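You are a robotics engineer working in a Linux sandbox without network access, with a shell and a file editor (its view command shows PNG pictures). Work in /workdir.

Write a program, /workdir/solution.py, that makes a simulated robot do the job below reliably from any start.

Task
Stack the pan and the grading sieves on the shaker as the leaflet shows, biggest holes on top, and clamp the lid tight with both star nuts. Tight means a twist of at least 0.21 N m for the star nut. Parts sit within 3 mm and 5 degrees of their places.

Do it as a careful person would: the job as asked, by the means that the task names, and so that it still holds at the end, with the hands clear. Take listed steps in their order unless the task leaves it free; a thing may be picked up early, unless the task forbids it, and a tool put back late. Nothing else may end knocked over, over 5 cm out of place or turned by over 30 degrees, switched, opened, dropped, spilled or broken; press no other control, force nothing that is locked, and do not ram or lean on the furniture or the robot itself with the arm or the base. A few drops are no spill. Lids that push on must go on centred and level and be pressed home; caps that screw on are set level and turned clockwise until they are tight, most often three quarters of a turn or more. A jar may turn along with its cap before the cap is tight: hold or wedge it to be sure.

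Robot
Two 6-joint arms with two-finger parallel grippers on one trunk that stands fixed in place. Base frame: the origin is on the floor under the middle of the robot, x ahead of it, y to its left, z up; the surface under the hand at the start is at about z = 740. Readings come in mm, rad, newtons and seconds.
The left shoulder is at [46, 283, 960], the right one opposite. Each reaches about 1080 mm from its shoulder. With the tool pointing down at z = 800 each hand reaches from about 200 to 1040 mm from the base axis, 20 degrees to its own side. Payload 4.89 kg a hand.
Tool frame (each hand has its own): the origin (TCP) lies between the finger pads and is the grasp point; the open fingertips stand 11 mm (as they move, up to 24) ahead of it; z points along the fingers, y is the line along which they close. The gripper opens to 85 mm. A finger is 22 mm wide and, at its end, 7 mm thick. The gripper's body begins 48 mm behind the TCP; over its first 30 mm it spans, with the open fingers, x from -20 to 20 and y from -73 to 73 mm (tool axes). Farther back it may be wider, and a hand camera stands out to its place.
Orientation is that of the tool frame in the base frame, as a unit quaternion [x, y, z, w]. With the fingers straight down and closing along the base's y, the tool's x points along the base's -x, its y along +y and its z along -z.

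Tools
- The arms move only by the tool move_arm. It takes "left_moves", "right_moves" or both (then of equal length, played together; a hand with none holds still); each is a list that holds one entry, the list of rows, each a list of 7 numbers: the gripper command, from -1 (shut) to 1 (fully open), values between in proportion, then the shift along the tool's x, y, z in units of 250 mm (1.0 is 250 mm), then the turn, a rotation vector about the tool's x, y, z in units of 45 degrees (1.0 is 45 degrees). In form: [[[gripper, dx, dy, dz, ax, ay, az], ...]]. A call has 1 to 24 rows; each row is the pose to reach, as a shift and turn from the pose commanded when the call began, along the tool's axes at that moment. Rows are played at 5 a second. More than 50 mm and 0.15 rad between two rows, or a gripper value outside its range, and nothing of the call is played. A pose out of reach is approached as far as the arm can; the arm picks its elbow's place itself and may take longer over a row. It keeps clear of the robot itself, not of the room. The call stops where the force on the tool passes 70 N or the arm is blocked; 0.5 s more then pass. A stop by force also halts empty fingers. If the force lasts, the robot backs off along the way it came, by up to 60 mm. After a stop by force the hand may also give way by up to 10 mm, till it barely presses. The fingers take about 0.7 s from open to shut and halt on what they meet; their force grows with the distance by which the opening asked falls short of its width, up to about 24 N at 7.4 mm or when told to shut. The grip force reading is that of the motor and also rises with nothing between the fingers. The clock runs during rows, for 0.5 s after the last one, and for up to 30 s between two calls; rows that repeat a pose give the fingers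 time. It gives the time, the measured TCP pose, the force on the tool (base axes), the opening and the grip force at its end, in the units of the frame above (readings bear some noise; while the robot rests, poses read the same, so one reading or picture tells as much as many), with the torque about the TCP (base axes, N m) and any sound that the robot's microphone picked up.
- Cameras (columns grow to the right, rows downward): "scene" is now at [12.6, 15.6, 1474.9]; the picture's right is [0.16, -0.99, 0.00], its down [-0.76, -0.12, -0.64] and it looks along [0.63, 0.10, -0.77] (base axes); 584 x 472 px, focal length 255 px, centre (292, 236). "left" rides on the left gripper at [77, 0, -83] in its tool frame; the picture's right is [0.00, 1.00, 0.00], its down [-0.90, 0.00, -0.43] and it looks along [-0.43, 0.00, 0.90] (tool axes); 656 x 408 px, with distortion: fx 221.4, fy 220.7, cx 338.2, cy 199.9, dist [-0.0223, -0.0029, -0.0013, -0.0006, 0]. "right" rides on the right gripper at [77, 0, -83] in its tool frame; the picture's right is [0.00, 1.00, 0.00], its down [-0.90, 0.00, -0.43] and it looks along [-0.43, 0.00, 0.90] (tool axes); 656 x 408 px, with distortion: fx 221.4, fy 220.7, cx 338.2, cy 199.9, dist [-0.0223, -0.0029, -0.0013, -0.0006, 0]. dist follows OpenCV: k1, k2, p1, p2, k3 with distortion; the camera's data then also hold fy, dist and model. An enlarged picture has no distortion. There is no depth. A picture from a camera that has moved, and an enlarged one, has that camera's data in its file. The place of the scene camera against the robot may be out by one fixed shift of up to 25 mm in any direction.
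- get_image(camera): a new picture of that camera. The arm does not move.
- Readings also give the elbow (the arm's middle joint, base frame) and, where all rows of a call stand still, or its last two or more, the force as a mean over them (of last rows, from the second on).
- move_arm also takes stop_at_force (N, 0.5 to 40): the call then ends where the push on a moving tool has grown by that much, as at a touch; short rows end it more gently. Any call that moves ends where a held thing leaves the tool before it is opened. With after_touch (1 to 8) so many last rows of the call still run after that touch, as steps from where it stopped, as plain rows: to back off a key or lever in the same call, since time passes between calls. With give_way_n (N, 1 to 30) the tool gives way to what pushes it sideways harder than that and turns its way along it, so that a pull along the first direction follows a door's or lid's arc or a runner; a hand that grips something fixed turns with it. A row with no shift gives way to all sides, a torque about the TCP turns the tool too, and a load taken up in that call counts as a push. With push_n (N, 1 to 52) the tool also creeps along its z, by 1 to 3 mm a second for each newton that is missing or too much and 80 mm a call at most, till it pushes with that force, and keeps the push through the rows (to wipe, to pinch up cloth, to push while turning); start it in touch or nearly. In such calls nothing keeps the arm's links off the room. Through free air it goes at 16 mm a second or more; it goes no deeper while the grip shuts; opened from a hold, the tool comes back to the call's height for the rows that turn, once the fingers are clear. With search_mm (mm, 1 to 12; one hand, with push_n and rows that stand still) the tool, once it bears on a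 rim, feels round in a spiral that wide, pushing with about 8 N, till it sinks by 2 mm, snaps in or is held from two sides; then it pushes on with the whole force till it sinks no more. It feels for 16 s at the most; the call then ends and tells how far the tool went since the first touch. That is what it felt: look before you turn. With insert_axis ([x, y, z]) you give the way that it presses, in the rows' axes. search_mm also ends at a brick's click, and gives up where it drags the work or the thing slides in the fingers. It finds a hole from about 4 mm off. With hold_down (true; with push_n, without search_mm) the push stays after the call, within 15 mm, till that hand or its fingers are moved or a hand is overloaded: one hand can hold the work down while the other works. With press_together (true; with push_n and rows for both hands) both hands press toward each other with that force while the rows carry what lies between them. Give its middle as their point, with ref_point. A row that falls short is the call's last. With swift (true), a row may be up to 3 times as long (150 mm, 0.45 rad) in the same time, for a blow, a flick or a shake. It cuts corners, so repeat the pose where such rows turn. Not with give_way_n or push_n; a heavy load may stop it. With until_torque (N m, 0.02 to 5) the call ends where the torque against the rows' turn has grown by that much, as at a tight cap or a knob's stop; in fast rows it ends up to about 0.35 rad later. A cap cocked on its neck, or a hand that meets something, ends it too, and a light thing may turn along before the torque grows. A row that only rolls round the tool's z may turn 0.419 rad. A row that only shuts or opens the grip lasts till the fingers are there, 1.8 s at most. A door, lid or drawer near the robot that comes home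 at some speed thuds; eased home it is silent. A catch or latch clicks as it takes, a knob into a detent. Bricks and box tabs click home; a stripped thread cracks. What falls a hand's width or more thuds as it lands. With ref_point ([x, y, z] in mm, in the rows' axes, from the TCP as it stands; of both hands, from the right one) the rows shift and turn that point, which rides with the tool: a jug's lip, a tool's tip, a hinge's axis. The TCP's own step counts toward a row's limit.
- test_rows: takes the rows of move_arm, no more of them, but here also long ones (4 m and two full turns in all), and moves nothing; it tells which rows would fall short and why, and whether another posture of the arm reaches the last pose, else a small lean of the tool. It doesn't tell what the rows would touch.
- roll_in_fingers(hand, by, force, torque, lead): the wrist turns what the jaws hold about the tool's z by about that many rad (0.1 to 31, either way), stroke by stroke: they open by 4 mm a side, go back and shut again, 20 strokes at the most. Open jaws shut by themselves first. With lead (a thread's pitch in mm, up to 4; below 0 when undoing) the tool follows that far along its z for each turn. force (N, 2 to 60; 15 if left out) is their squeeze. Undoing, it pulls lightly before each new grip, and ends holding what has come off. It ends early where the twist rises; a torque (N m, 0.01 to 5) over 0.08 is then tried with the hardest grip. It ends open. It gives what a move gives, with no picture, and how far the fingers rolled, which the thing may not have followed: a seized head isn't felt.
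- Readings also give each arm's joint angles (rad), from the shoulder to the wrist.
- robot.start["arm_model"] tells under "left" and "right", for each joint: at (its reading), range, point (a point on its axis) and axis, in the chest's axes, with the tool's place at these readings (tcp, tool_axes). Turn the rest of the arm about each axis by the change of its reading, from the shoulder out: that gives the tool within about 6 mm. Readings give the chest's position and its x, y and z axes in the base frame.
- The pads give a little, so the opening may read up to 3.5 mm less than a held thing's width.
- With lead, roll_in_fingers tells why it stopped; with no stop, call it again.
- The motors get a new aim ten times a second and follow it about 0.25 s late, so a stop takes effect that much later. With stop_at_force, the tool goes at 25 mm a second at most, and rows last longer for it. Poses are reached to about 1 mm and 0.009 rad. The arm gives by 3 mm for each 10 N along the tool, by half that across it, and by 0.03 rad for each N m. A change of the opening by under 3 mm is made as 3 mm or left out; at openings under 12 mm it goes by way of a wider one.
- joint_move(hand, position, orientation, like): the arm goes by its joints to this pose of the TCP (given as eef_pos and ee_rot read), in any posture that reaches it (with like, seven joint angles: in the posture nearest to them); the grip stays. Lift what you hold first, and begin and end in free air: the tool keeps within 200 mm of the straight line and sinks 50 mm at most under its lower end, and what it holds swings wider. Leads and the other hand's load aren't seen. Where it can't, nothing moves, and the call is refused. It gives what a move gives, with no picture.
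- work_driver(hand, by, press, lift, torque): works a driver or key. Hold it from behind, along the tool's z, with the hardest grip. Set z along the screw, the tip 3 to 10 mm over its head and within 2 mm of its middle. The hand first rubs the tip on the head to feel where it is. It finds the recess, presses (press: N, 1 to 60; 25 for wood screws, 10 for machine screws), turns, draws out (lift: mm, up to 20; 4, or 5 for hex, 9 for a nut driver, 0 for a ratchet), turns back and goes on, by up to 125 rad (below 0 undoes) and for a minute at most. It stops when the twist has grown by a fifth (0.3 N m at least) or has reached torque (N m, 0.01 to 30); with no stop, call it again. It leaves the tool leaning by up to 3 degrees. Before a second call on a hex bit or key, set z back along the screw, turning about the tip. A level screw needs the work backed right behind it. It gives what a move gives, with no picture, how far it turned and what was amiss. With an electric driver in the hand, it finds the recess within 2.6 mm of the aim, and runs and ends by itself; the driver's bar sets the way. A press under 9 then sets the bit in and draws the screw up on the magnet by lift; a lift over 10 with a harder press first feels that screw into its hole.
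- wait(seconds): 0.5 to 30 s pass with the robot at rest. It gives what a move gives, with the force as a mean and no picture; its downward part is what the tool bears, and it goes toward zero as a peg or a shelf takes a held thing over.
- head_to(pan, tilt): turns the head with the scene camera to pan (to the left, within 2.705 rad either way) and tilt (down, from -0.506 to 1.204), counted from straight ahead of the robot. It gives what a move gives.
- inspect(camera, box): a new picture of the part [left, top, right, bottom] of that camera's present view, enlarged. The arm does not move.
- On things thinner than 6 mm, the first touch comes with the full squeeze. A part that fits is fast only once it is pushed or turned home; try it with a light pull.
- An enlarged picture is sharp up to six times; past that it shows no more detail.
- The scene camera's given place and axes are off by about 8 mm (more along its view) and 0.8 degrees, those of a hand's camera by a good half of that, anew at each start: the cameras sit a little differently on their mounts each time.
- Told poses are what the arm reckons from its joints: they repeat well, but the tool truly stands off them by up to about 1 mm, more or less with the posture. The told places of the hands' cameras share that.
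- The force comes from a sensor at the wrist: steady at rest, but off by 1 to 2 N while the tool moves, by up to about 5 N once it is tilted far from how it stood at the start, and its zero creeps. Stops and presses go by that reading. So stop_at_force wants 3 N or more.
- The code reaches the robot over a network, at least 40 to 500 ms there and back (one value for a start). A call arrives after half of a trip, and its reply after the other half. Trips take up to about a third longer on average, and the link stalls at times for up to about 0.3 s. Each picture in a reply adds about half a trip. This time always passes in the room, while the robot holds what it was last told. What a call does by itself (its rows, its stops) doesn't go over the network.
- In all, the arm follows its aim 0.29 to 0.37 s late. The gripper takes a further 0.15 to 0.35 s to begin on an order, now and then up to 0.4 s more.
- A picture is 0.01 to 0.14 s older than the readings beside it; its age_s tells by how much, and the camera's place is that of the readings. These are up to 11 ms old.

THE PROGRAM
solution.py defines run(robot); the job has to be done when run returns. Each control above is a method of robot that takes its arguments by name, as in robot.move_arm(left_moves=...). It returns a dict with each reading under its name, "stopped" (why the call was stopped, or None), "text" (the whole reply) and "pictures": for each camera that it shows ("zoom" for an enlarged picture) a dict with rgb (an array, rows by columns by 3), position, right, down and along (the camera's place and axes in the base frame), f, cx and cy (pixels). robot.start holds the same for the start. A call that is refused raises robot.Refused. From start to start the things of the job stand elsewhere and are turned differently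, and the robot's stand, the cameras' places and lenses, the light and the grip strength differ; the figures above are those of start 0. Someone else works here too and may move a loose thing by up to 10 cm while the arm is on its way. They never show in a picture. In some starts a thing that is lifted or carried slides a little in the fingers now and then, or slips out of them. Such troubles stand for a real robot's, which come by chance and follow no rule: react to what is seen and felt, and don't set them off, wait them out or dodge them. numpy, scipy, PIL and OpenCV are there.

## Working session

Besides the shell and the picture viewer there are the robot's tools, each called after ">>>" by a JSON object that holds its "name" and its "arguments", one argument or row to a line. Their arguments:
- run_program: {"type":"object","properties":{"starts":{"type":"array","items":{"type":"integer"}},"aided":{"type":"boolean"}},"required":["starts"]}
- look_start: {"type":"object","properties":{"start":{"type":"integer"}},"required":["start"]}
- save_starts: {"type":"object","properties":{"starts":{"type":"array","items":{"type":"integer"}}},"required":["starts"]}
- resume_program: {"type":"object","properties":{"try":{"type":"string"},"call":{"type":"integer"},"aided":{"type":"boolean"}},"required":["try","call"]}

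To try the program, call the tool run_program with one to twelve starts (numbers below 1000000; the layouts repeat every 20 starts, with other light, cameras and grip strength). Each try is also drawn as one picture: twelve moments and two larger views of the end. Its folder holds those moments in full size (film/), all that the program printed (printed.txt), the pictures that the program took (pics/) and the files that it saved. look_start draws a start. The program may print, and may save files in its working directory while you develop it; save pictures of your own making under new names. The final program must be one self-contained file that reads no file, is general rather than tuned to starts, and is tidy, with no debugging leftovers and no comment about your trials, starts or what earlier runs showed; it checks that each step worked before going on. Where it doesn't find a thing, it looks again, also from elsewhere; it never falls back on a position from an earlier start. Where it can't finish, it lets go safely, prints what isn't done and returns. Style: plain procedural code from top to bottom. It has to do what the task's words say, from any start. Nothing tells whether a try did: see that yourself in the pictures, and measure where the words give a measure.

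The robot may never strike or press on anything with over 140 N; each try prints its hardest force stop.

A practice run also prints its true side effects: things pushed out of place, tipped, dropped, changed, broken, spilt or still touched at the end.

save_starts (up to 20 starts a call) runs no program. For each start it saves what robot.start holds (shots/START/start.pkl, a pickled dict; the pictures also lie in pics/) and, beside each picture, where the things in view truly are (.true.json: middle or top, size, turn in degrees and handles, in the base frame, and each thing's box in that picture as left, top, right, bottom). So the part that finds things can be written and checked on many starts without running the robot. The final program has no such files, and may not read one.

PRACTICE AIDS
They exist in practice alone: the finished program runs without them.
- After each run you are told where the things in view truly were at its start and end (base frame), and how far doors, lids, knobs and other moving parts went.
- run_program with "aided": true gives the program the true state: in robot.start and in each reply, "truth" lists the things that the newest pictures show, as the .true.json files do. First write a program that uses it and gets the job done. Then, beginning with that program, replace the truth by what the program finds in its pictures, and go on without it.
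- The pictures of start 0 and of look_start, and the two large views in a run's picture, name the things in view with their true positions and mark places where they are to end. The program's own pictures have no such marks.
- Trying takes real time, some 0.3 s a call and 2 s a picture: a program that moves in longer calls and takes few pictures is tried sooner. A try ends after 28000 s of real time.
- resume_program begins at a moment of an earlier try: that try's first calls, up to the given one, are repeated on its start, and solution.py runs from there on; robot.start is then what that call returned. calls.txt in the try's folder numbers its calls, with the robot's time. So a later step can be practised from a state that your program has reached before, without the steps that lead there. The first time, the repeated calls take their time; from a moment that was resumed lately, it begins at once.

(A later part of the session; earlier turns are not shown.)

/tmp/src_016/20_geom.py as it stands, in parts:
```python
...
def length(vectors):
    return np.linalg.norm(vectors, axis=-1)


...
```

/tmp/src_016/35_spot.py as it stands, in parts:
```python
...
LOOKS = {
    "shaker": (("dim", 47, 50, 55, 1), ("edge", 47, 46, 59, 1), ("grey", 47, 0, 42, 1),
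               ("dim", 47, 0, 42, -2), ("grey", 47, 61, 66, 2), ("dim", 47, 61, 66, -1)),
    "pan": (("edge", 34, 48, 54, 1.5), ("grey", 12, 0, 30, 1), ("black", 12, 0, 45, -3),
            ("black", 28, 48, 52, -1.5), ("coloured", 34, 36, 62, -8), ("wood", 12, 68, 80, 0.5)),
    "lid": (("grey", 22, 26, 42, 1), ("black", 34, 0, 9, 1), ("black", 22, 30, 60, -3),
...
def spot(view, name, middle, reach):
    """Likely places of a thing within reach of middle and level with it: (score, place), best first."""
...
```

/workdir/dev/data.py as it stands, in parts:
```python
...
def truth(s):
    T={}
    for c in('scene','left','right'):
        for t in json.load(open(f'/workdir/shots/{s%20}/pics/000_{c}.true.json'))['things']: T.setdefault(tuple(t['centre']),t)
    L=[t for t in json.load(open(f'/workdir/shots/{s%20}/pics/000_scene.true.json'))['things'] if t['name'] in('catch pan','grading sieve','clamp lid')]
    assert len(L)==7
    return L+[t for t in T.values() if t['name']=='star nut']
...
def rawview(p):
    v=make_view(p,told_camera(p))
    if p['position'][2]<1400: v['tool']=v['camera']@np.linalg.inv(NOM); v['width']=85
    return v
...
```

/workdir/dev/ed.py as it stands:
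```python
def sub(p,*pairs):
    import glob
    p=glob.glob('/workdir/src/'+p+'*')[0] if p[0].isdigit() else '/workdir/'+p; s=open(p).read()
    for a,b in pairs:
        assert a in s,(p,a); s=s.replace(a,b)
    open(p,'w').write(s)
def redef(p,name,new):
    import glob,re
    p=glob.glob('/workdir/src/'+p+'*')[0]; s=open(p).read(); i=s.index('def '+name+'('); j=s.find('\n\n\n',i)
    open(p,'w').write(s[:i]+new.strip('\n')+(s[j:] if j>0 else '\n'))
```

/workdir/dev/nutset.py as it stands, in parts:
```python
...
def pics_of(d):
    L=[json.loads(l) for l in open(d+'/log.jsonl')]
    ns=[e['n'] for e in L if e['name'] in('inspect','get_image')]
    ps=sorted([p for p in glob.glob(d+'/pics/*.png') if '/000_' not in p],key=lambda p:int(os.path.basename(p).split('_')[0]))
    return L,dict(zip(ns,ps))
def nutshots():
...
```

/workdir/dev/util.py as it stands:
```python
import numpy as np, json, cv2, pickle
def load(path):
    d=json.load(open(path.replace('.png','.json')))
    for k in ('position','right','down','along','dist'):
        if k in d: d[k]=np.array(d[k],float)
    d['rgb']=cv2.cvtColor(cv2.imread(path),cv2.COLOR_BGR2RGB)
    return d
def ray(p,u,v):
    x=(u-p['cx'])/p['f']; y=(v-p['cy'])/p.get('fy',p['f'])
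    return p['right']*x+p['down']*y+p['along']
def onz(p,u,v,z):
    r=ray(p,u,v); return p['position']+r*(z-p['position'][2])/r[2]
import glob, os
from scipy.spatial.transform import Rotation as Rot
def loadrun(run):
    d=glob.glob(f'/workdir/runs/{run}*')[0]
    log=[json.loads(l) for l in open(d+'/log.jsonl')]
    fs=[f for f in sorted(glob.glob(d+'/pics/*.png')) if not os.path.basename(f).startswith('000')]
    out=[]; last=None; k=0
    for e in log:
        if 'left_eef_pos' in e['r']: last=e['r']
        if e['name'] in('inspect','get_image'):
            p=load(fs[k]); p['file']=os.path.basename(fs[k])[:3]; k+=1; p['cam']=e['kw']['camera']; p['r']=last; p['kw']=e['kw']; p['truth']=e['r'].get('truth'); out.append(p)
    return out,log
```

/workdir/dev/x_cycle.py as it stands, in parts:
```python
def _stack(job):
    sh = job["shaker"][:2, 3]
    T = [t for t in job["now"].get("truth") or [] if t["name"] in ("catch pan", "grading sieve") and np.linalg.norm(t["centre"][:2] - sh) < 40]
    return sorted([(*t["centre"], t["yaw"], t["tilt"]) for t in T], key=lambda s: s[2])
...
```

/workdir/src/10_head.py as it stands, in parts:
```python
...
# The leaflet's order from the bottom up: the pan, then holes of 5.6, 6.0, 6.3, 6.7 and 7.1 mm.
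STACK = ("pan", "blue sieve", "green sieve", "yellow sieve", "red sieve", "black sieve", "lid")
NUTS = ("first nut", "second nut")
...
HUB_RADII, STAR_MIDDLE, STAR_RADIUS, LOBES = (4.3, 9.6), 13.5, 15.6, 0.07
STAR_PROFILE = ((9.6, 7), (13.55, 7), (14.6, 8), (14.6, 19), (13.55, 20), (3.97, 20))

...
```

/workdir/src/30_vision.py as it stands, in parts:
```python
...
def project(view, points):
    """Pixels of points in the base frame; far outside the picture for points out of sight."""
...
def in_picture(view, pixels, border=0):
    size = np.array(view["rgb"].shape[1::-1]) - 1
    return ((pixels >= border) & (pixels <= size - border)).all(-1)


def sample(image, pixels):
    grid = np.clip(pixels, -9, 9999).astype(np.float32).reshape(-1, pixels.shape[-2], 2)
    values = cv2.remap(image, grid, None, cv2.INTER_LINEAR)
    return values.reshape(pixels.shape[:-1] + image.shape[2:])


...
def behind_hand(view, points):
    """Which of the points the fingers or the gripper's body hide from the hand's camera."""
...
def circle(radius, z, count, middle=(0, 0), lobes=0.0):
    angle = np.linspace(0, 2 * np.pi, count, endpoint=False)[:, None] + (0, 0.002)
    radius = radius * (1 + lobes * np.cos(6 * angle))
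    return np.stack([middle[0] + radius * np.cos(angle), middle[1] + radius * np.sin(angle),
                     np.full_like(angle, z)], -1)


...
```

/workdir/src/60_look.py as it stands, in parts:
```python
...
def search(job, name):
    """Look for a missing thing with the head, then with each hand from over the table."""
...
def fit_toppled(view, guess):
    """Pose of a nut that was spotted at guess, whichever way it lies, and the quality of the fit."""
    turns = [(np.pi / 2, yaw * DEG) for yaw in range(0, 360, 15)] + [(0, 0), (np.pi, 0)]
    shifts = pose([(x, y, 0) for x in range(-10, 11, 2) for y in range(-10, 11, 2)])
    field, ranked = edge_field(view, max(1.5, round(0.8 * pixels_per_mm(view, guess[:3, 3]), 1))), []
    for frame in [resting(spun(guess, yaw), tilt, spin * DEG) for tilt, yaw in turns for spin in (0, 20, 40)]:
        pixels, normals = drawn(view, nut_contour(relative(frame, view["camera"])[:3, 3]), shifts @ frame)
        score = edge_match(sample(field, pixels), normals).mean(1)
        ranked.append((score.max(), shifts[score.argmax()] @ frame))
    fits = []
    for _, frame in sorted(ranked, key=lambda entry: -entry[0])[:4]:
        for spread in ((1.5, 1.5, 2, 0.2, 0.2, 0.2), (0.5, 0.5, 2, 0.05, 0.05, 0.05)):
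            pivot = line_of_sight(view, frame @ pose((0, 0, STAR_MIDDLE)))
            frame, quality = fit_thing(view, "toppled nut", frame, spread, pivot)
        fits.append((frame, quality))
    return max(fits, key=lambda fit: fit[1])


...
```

```bash
cd /workdir/dev; python3 - <<'E'
from ed import *
sub('10',('((9.6, 7), (13.55, 7), (14.6, 8), (14.6, 19), (13.55, 20), (3.97, 20))','((9.6, 7), (13.65, 7), (14.85, 8), (14.85, 18.6), (13.55, 20), (3.97, 20))'))
sub('60',('+ [(0, 0), (np.pi, 0)]','+ [(np.pi, 0)]'))
E
cat > t2.py <<'E'
from nutset import *
import data
S=[x for x in nutshots() for s,n in [map(int,x[0].split('#'))] if not(x[4]['dist'] is not None or x[1]=='held' or (s==17 and n>410) or (s==8 and n>345) or x[2]['tilt']<40 or x[0] in('17#398','6#306'))]
A=LOOKS[NUTS[0]]
B=(("black",13,0,16,1),("wood",13,0,11,-1),("black",13,23,32,-3),("edge",13,12,19,0.7))
C=(("black",13,0,16,0.7),("dim",13,0,15,1),("black",13,23,30,-3),("edge",13,12,19,1),("grey",13,0,12,-.5))
def best(w,t,look):
    LOOKS['x']=look; c=np.array(t['centre']); c[2]=t['foot_top_z'][0] if t['tilt']!=90 else c[2]-15.6
    LOOKS[NUTS[0]]=look; sp=spot(w,NUTS[0],c,300); k=[i for i,(s,p) in enumerate(sp) if length(p-c)<16]
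    return '%d:%.2f/%.2f d%2d'%(k[0],sp[k[0]][0],max([s for i,(s,p) in enumerate(sp) if i not in k]+[0]),length(sp[k[0]][1]-c)) if k else '   miss        '
for id,tag,t,axis,v,w,sh,th in S: print('%7s'%id,tag,'%3d'%t['tilt'],best(w,t,A),'|',best(w,t,B),'|',best(w,t,C))
E
python3 t2.py
```

```text
  0#233 drop 107 0:0.28/0.00 d 9 | 1:0.33/0.36 d 9 | 0:0.42/0.26 d 9
  0#262 drop  90 0:0.38/0.00 d 0 | 0:0.32/0.10 d 3 | 0:0.42/0.00 d 0
  0#268 over  90 0:0.26/0.00 d 3 | 0:0.27/0.13 d 0 | 0:0.28/0.10 d 3
  0#271 near  90 0:0.57/0.16 d 3 | 0:0.52/0.25 d 3 | 0:0.60/0.22 d 3
  0#284 drop  90    miss         | 1:0.25/0.47 d 6 | 1:0.19/0.44 d 3
  0#290 over  90    miss         | 1:0.26/0.54 d 6 | 1:0.15/0.51 d 3
  0#293 near  90 2:0.14/0.22 d 3 | 1:0.34/0.52 d 3 | 1:0.29/0.42 d 4
  0#303 near  90 1:0.15/0.21 d 4 | 1:0.34/0.52 d 4 | 1:0.27/0.42 d 4
  0#314 near  90 1:0.10/0.43 d 4 | 1:0.24/0.52 d 4 | 1:0.16/0.48 d 4
  0#323 drop  90    miss         | 1:0.18/0.51 d 4 | 1:0.14/0.48 d 4
  0#329 over  90    miss         | 2:0.21/0.32 d 4 | 1:0.15/0.27 d 4
  0#332 near  90 1:0.18/0.21 d 3 | 1:0.38/0.52 d 3 | 1:0.34/0.42 d 3
  0#343 near  90 1:0.10/0.36 d 0 | 1:0.26/0.50 d 3 | 1:0.23/0.46 d 0
 11#283 drop 180 0:0.30/0.00 d 3 | 0:0.21/0.12 d 4 | 0:0.38/0.00 d 3
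 11#289 over 180 0:0.21/0.00 d 3 | 0:0.12/0.11 d 3 | 0:0.30/0.00 d 0
 11#292 near 180 0:0.20/0.00 d 0 | 0:0.19/0.00 d 3 | 0:0.29/0.00 d 0
 11#308 near  90 0:0.44/0.00 d 4 | 0:0.40/0.15 d 3 | 0:0.42/0.12 d 4
 11#337 drop 180 0:0.17/0.00 d 8 | 0:0.18/0.13 d 6 | 0:0.21/0.11 d 6
 11#343 over 180 0:0.11/0.00 d 4 | 0:0.12/0.11 d 4 | 0:0.18/0.00 d 4
 11#346 near 180    miss         | 0:0.73/0.12 d13 | 0:0.75/0.00 d13
 11#363 near  90 0:0.50/0.00 d 4 | 0:0.45/0.18 d 4 | 0:0.50/0.14 d 4
 13#182 drop  45 0:0.44/0.11 d 3 | 0:0.82/0.27 d 4 | 0:0.80/0.24 d 4
 13#188 over  45 0:0.35/0.14 d 0 | 0:0.68/0.30 d 0 | 0:0.67/0.20 d 0
 17#347 drop  90 1:0.36/0.89 d 9 | 2:0.39/0.77 d 6 | 2:0.39/0.80 d 9
 17#353 over  90 0:0.20/0.00 d 3 | 0:0.24/0.21 d 3 | 0:0.24/0.15 d 3
 17#356 near  90 0:0.54/0.31 d 4 | 0:0.58/0.23 d 3 | 0:0.58/0.35 d 4
 17#369 drop  74 0:0.55/0.00 d 9 | 0:0.68/0.15 d12 | 0:0.60/0.00 d12
 17#404 over  90 0:0.33/0.11 d15 | 0:0.25/0.00 d12 | 0:0.38/0.15 d15
 17#407 near  90 0:0.29/0.14 d 3 | 0:0.32/0.22 d 3 | 0:0.32/0.18 d 3
  5#207 drop 180 1:0.33/0.53 d 6 | 1:0.41/0.74 d 6 | 1:0.48/0.70 d 3
  5#213 over 180    miss         | 1:0.25/0.42 d 3 | 1:0.22/0.32 d 3
  5#216 near 180    miss         | 1:0.11/0.28 d 4 | 1:0.17/0.20 d 0
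  5#232 near  90 0:0.34/0.16 d 4 | 0:0.36/0.29 d 4 | 0:0.34/0.23 d 4
  6#256 drop  90 1:0.17/0.84 d 0 | 2:0.18/0.76 d 0 | 1:0.24/0.79 d 0
  6#262 over  90 0:0.48/0.25 d 0 | 0:0.55/0.30 d 3 | 0:0.56/0.25 d 3
  6#265 near  90 0:0.73/0.39 d 0 | 0:0.73/0.41 d 3 | 0:0.75/0.37 d 0
  6#309 near 180 0:0.77/0.21 d12 | 0:0.70/0.33 d12 | 0:0.74/0.28 d12
  6#326 near  90 0:0.42/0.00 d 6 | 0:0.51/0.20 d 9 | 0:0.45/0.15 d 6
  8#328 over  90 0:0.45/0.00 d 3 | 0:0.42/0.13 d 3 | 0:0.47/0.15 d 3
  8#331 near  90 0:0.37/0.17 d 0 | 0:0.37/0.31 d 3 | 0:0.39/0.25 d 3
  8#341 near  90 0:0.35/0.17 d 3 | 0:0.39/0.31 d 3 | 0:0.37/0.25 d 3
```

```bash
cd /workdir/dev; cat > t3.py <<'E'
from nutset import *
cases=[(0,98,'yellow sieve',(490,148)),(0,114,'yellow sieve',(490,148)),(12,46,'pan',(619,-168)),(12,60,'pan',(561,-52)),(12,80,'pan',(530,35)),(13,46,'pan',(642,-258)),(13,111,'green sieve',(640,-59)),(2,72,'blue sieve',(782,227)),(17,62,'pan',(619,39)),(8,124,'pan',(670,88)),(8,115,'blue sieve',(515,84)),(6,98,'yellow sieve',(356,17))]
for s,n,name,xy in cases:
    L,M=pics_of(f'/workdir/runs/017_start{s}'); ns=[k for k in M if k>=n and L[k]['name']=='get_image'][:3]
    for n in ns:
        w=rawview(load(M[n])); w['width']=30
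        t=min([t for t in L[n]['r']['truth'] if t['name'] in('catch pan','grading sieve')],key=lambda t:length(np.subtract(t['centre'][:2],xy))); c=np.array(t['centre']); out=[]
        for h in(0,17,34,47):
            sp=spot(w,name,(c[0],c[1],740+h),300); e=w['camera'][:3,3]; cc=e+(c-e)*(757+h-e[2])/(c[2]-e[2]); k=[i for i,(_,p) in enumerate(sp) if length((p-cc)[:2])<25]
            out.append('%.2f/%.2f d%2d'%(sp[k[0]][0],max([s_ for i,(s_,p) in enumerate(sp) if i not in k]+[0]),length((sp[k[0]][1]-cc)[:2])) if k else 'miss/%.2f    '%max([s_ for s_,p in sp]+[0]))
        print(s,n,name[:3],'h%d t%d'%(c[2]-757,t['tilt']),'hid%.1f'%behind_hand(w,c+circle(50,17,20)[:,0]).mean(),'d%d'%length(c-e),*out,sep=' | ')
E
python3 t3.py
```

```text
0 | 98 | yel | h34 t0 | hid0.0 | d283 | 0.69/0.20 d 3 | 0.82/0.19 d 2 | 0.75/0.18 d 4 | 0.46/0.17 d 6
0 | 106 | yel | h34 t0 | hid0.0 | d443 | 0.92/0.18 d11 | 0.94/0.18 d 9 | 0.91/0.23 d 8 | 0.82/0.23 d 7
0 | 109 | yel | h34 t0 | hid0.0 | d444 | 0.90/0.00 d11 | 0.95/0.24 d10 | 0.94/0.00 d 6 | 0.88/0.24 d 5
0 | 114 | yel | h34 t0 | hid0.4 | d179 | 0.74/0.00 d10 | 0.89/0.00 d 8 | 0.82/0.00 d 3 | 0.66/0.00 d 8
0 | 117 | yel | h34 t0 | hid0.7 | d219 | 0.73/0.00 d19 | 0.71/0.00 d15 | 0.66/0.19 d 8 | 0.63/0.00 d10
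0 | 122 | yel | h34 t0 | hid0.0 | d443 | 0.92/0.18 d13 | 0.94/0.24 d12 | 0.91/0.17 d 8 | 0.82/0.16 d 7
12 | 46 | pan | h11 t14 | hid0.5 | d278 | 0.37/0.17 d 7 | 0.40/0.18 d 8 | 0.41/0.23 d10 | 0.33/0.23 d13
12 | 49 | pan | h11 t14 | hid0.1 | d192 | 0.45/0.15 d13 | 0.49/0.21 d11 | 0.36/0.27 d 6 | 0.27/0.33 d10
12 | 60 | pan | h0 t0 | hid0.7 | d333 | miss/0.21     | miss/0.20     | miss/0.20     | miss/0.19    
12 | 60 | pan | h22 t32 | hid0.2 | d256 | 0.15/0.21 d 5 | 0.19/0.20 d 5 | 0.17/0.20 d 5 | 0.11/0.19 d 6
12 | 63 | pan | h22 t32 | hid0.1 | d166 | 0.38/0.12 d13 | 0.29/0.14 d 8 | 0.25/0.23 d 8 | 0.28/0.18 d 7
12 | 69 | pan | h22 t33 | hid0.1 | d174 | 0.35/0.13 d22 | 0.41/0.10 d16 | 0.18/0.12 d15 | miss/0.00    
12 | 80 | pan | h34 t0 | hid0.1 | d217 | 0.22/0.21 d16 | 0.29/0.14 d23 | miss/0.35     | 0.43/0.18 d20
12 | 85 | pan | h34 t0 | hid0.0 | d421 | 0.60/0.57 d 7 | 0.79/0.49 d 2 | 0.84/0.38 d 3 | 0.83/0.37 d 0
12 | 88 | pan | h34 t0 | hid0.0 | d415 | 0.42/0.31 d 5 | 0.69/0.29 d10 | 0.82/0.27 d 6 | 0.83/0.29 d 7
13 | 46 | pan | h19 t26 | hid0.5 | d284 | miss/0.11     | miss/0.15     | miss/0.18     | miss/0.25    
13 | 51 | pan | h19 t26 | hid0.0 | d516 | miss/0.35     | miss/0.38     | miss/0.42     | miss/0.44    
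13 | 54 | pan | h19 t26 | hid0.9 | d467 | miss/0.22     | miss/0.27     | miss/0.30     | miss/0.31    
13 | 111 | gre | h10 t13 | hid0.1 | d306 | 0.82/0.15 d 4 | 0.78/0.14 d 3 | 0.54/0.00 d 5 | 0.40/0.27 d17
13 | 116 | gre | h10 t13 | hid0.0 | d442 | 0.81/0.00 d13 | 0.66/0.00 d 9 | 0.51/0.00 d 9 | 0.42/0.00 d 2
13 | 119 | gre | h10 t13 | hid0.0 | d431 | 0.74/0.00 d 2 | 0.64/0.00 d 3 | 0.49/0.00 d 4 | 0.42/0.00 d 8
2 | 72 | blu | h13 t16 | hid0.3 | d335 | 0.33/0.00 d 2 | 0.32/0.00 d 4 | 0.21/0.00 d10 | 0.17/0.00 d11
2 | 79 | blu | h13 t16 | hid0.2 | d182 | 0.64/0.00 d 3 | 0.61/0.20 d 4 | 0.54/0.27 d 9 | 0.43/0.25 d19
2 | 84 | blu | h13 t16 | hid0.0 | d398 | 0.78/0.00 d 7 | 0.65/0.00 d 6 | 0.48/0.00 d 5 | 0.40/0.00 d 6
17 | 62 | pan | h47 t3 | hid0.1 | d207 | 0.17/0.12 d24 | miss/0.20     | 0.25/0.11 d11 | 0.28/0.11 d10
17 | 67 | pan | h47 t3 | hid0.0 | d347 | 0.21/0.59 d11 | 0.29/0.66 d 5 | 0.37/0.55 d 5 | 0.39/0.52 d 8
17 | 70 | pan | h47 t3 | hid0.0 | d343 | 0.31/0.00 d 6 | 0.36/0.12 d 4 | 0.39/0.14 d 5 | 0.36/0.15 d21
8 | 124 | pan | h47 t4 | hid0.1 | d194 | miss/0.11     | miss/0.14     | 0.16/0.20 d16 | 0.15/0.17 d12
8 | 135 | pan | h0 t0 | hid0.0 | d277 | miss/0.94     | miss/0.95     | miss/0.95     | miss/0.92    
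8 | 138 | pan | h0 t0 | hid0.0 | d228 | miss/0.82     | miss/0.91     | miss/0.56     | miss/0.39    
8 | 115 | blu | h0 t0 | hid0.0 | d284 | 0.67/0.00 d 3 | 0.53/0.00 d 4 | 0.39/0.00 d15 | 0.34/0.15 d18
8 | 124 | blu | h0 t0 | hid0.0 | d242 | 0.74/0.00 d 6 | 0.59/0.00 d 3 | 0.38/0.18 d16 | 0.33/0.21 d20
8 | 135 | blu | h0 t0 | hid0.0 | d277 | miss/0.00     | miss/0.00     | miss/0.00     | miss/0.00    
6 | 98 | yel | h35 t90 | hid0.0 | d317 | 0.31/0.28 d20 | 0.32/0.00 d22 | 0.32/0.00 d22 | 0.32/0.00 d24
6 | 103 | yel | h35 t90 | hid0.0 | d137 | miss/0.30     | miss/0.32     | miss/0.39     | miss/0.44    
6 | 106 | yel | h35 t90 | hid0.0 | d139 | miss/0.32     | miss/0.32     | miss/0.37     | miss/0.39    
```

```bash
cd /workdir/dev; cat > t3.py <<'E'
from nutset import *
import collections
own=collections.defaultdict(list); oth=collections.defaultdict(list); bad=[]; N=0
for d in sorted(glob.glob('/workdir/runs/01[67]*'))[::int(sys.argv[1])]:
    L,M=pics_of(d); s=int(d.split('start')[-1]); T=truth(s)[:6]
    for n in [k for k in M if L[k]['name']=='get_image' and L[k]['kw']['camera']!='scene'][2:9]:
        w=rawview(load(M[n])); w['width']=26
        for name,t in zip(STACK,T):
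            c=np.array(t['centre'])-(0,0,17)
            if not any(length(np.subtract(u['centre'],t['centre']))<3 for u in L[n]['r']['truth']): continue
            p=c+circle(50,34,20)[:,0]
            if (behind_hand(w,p)|~in_picture(w,project(w,p))).mean()>.55 or length(c-w['camera'][:3,3])>520: continue
            sc={k:max([x for x,_ in spot(w,k,c,15)]+[0]) for k in STACK[:6]}; N+=1
            own[name].append(sc[name])
            for k in sc:
                if k!=name: oth[k].append(sc[k])
            b=max(sc,key=sc.get)
            if b!=name and sc[b]>0: bad.append('%s>%s %.2f/%.2f'%(name[:3],b[:3],sc[name],sc[b]))
print(N,len(bad),bad)
for k in own: print(k,np.percentile(own[k],[2,10,25,50]),np.percentile(oth[k],[80,90,98,100]))
E
time python3 t3.py 1
```

```text
299 14 ['bla>pan 0.33/0.41', 'bla>pan 0.30/0.45', 'bla>pan 0.28/0.45', 'blu>pan 0.33/0.40', 'blu>pan 0.33/0.38', 'bla>pan 0.29/0.53', 'bla>pan 0.21/0.33', 'bla>pan 0.28/0.30', 'bla>pan 0.33/0.42', 'bla>pan 0.42/0.44', 'bla>pan 0.27/0.44', 'bla>pan 0.26/0.46', 'bla>pan 0.40/0.51', 'blu>pan 0.32/0.41']
blue sieve [0.33 0.52 0.6  0.76] [0.   0.   0.   0.11]
black sieve [0.23 0.29 0.43 0.53] [0.   0.   0.11 0.15]
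pan [0.15 0.4  0.47 0.52] [0.18 0.32 0.44 0.53]
green sieve [0.57 0.68 0.76 0.82] [0. 0. 0. 0.]
red sieve [0.21 0.36 0.49 0.76] [0. 0. 0. 0.]
yellow sieve [0.58 0.73 0.82 0.88] [0.   0.   0.13 0.16]
real	0m15.591s
user	0m15.176s
sys	0m0.491s
```

```bash
cd /workdir/dev; python3 - <<'E'
import json,glob,re,numpy as np
S={}
for d in sorted(glob.glob('/workdir/runs/01[67]*')):
    T=open(d+'/trace.txt').read(); sh=np.array(re.findall(r'shaker <\[ *([-\d.]+) +([-\d.]+)',T)[0],float)
    for l in list(open(d+'/log.jsonl'))[:40]:
        for t in json.loads(l)['r'].get('truth') or []:
            if not re.search('sieve|pan|lid|nut',t['name']): S.setdefault((t['name'],tuple(t['size'])),set()).add((*np.round(t['centre'][:2]-sh).tolist(),t['centre'][2],t['yaw']))
for k,v in S.items(): v=np.array(list(v)); print(k,len(v),v.min(0),v.max(0))
for s in range(20):
  for c in('scene','left','right'):
    for t in json.load(open(f'/workdir/shots/{s}/pics/000_{c}.true.json'))['things']:
        if not re.search('sieve|pan|lid|nut',t['name']): print(s,t)
E
grep -h "" /workdir/runs/017_start17/printed.txt
```

```text
('lot tin', (84.0, 84.0, 75.0)) 7 [ 360. -541.  777. -102.] [ 381. -299.  777.  -82.]
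('leaflet', (420.0, 193.0, 265.0)) 4 [271. 257. 873. -95.] [333. 315. 873. -84.]
stack: RuntimeError('no hand can take the pan where it lies')
nuts: _Skip()
real 1013 s, cpu 45 s
```

```bash
cd /workdir/dev; cat > t1.py <<'E'
from data import *
ims=[]
for s in (0,3,6,9,13,17):
    st=pickle.load(open(f'/workdir/shots/{s}/start.pkl','rb')); v=rawview(st['pictures']['scene']); sh=spot(v,'shaker',(720,40,740),200)[0][1]
    g=np.stack(np.broadcast_arrays(sh[0]+np.arange(640,-700,-3.)[:,None],sh[1]+np.arange(750,-750,-3.),740.),-1)
    im=sample(v['rgb'],project(v,g))[...,::-1].copy()
    for x in(-400,0,300,480): cv2.line(im,(0,(640-x)//3),(500,(640-x)//3),(255,0,0),1)
    for y in(-600,-250,110,600): cv2.line(im,((750-y)//3,0),((750-y)//3,500),(255,0,0),1)
    ims.append(im)
cv2.imwrite('/tmp/a.png',np.vstack([np.hstack(ims[:3]),np.hstack(ims[3:])]))
E
python3 t1.py
```

```text
(no output)
```

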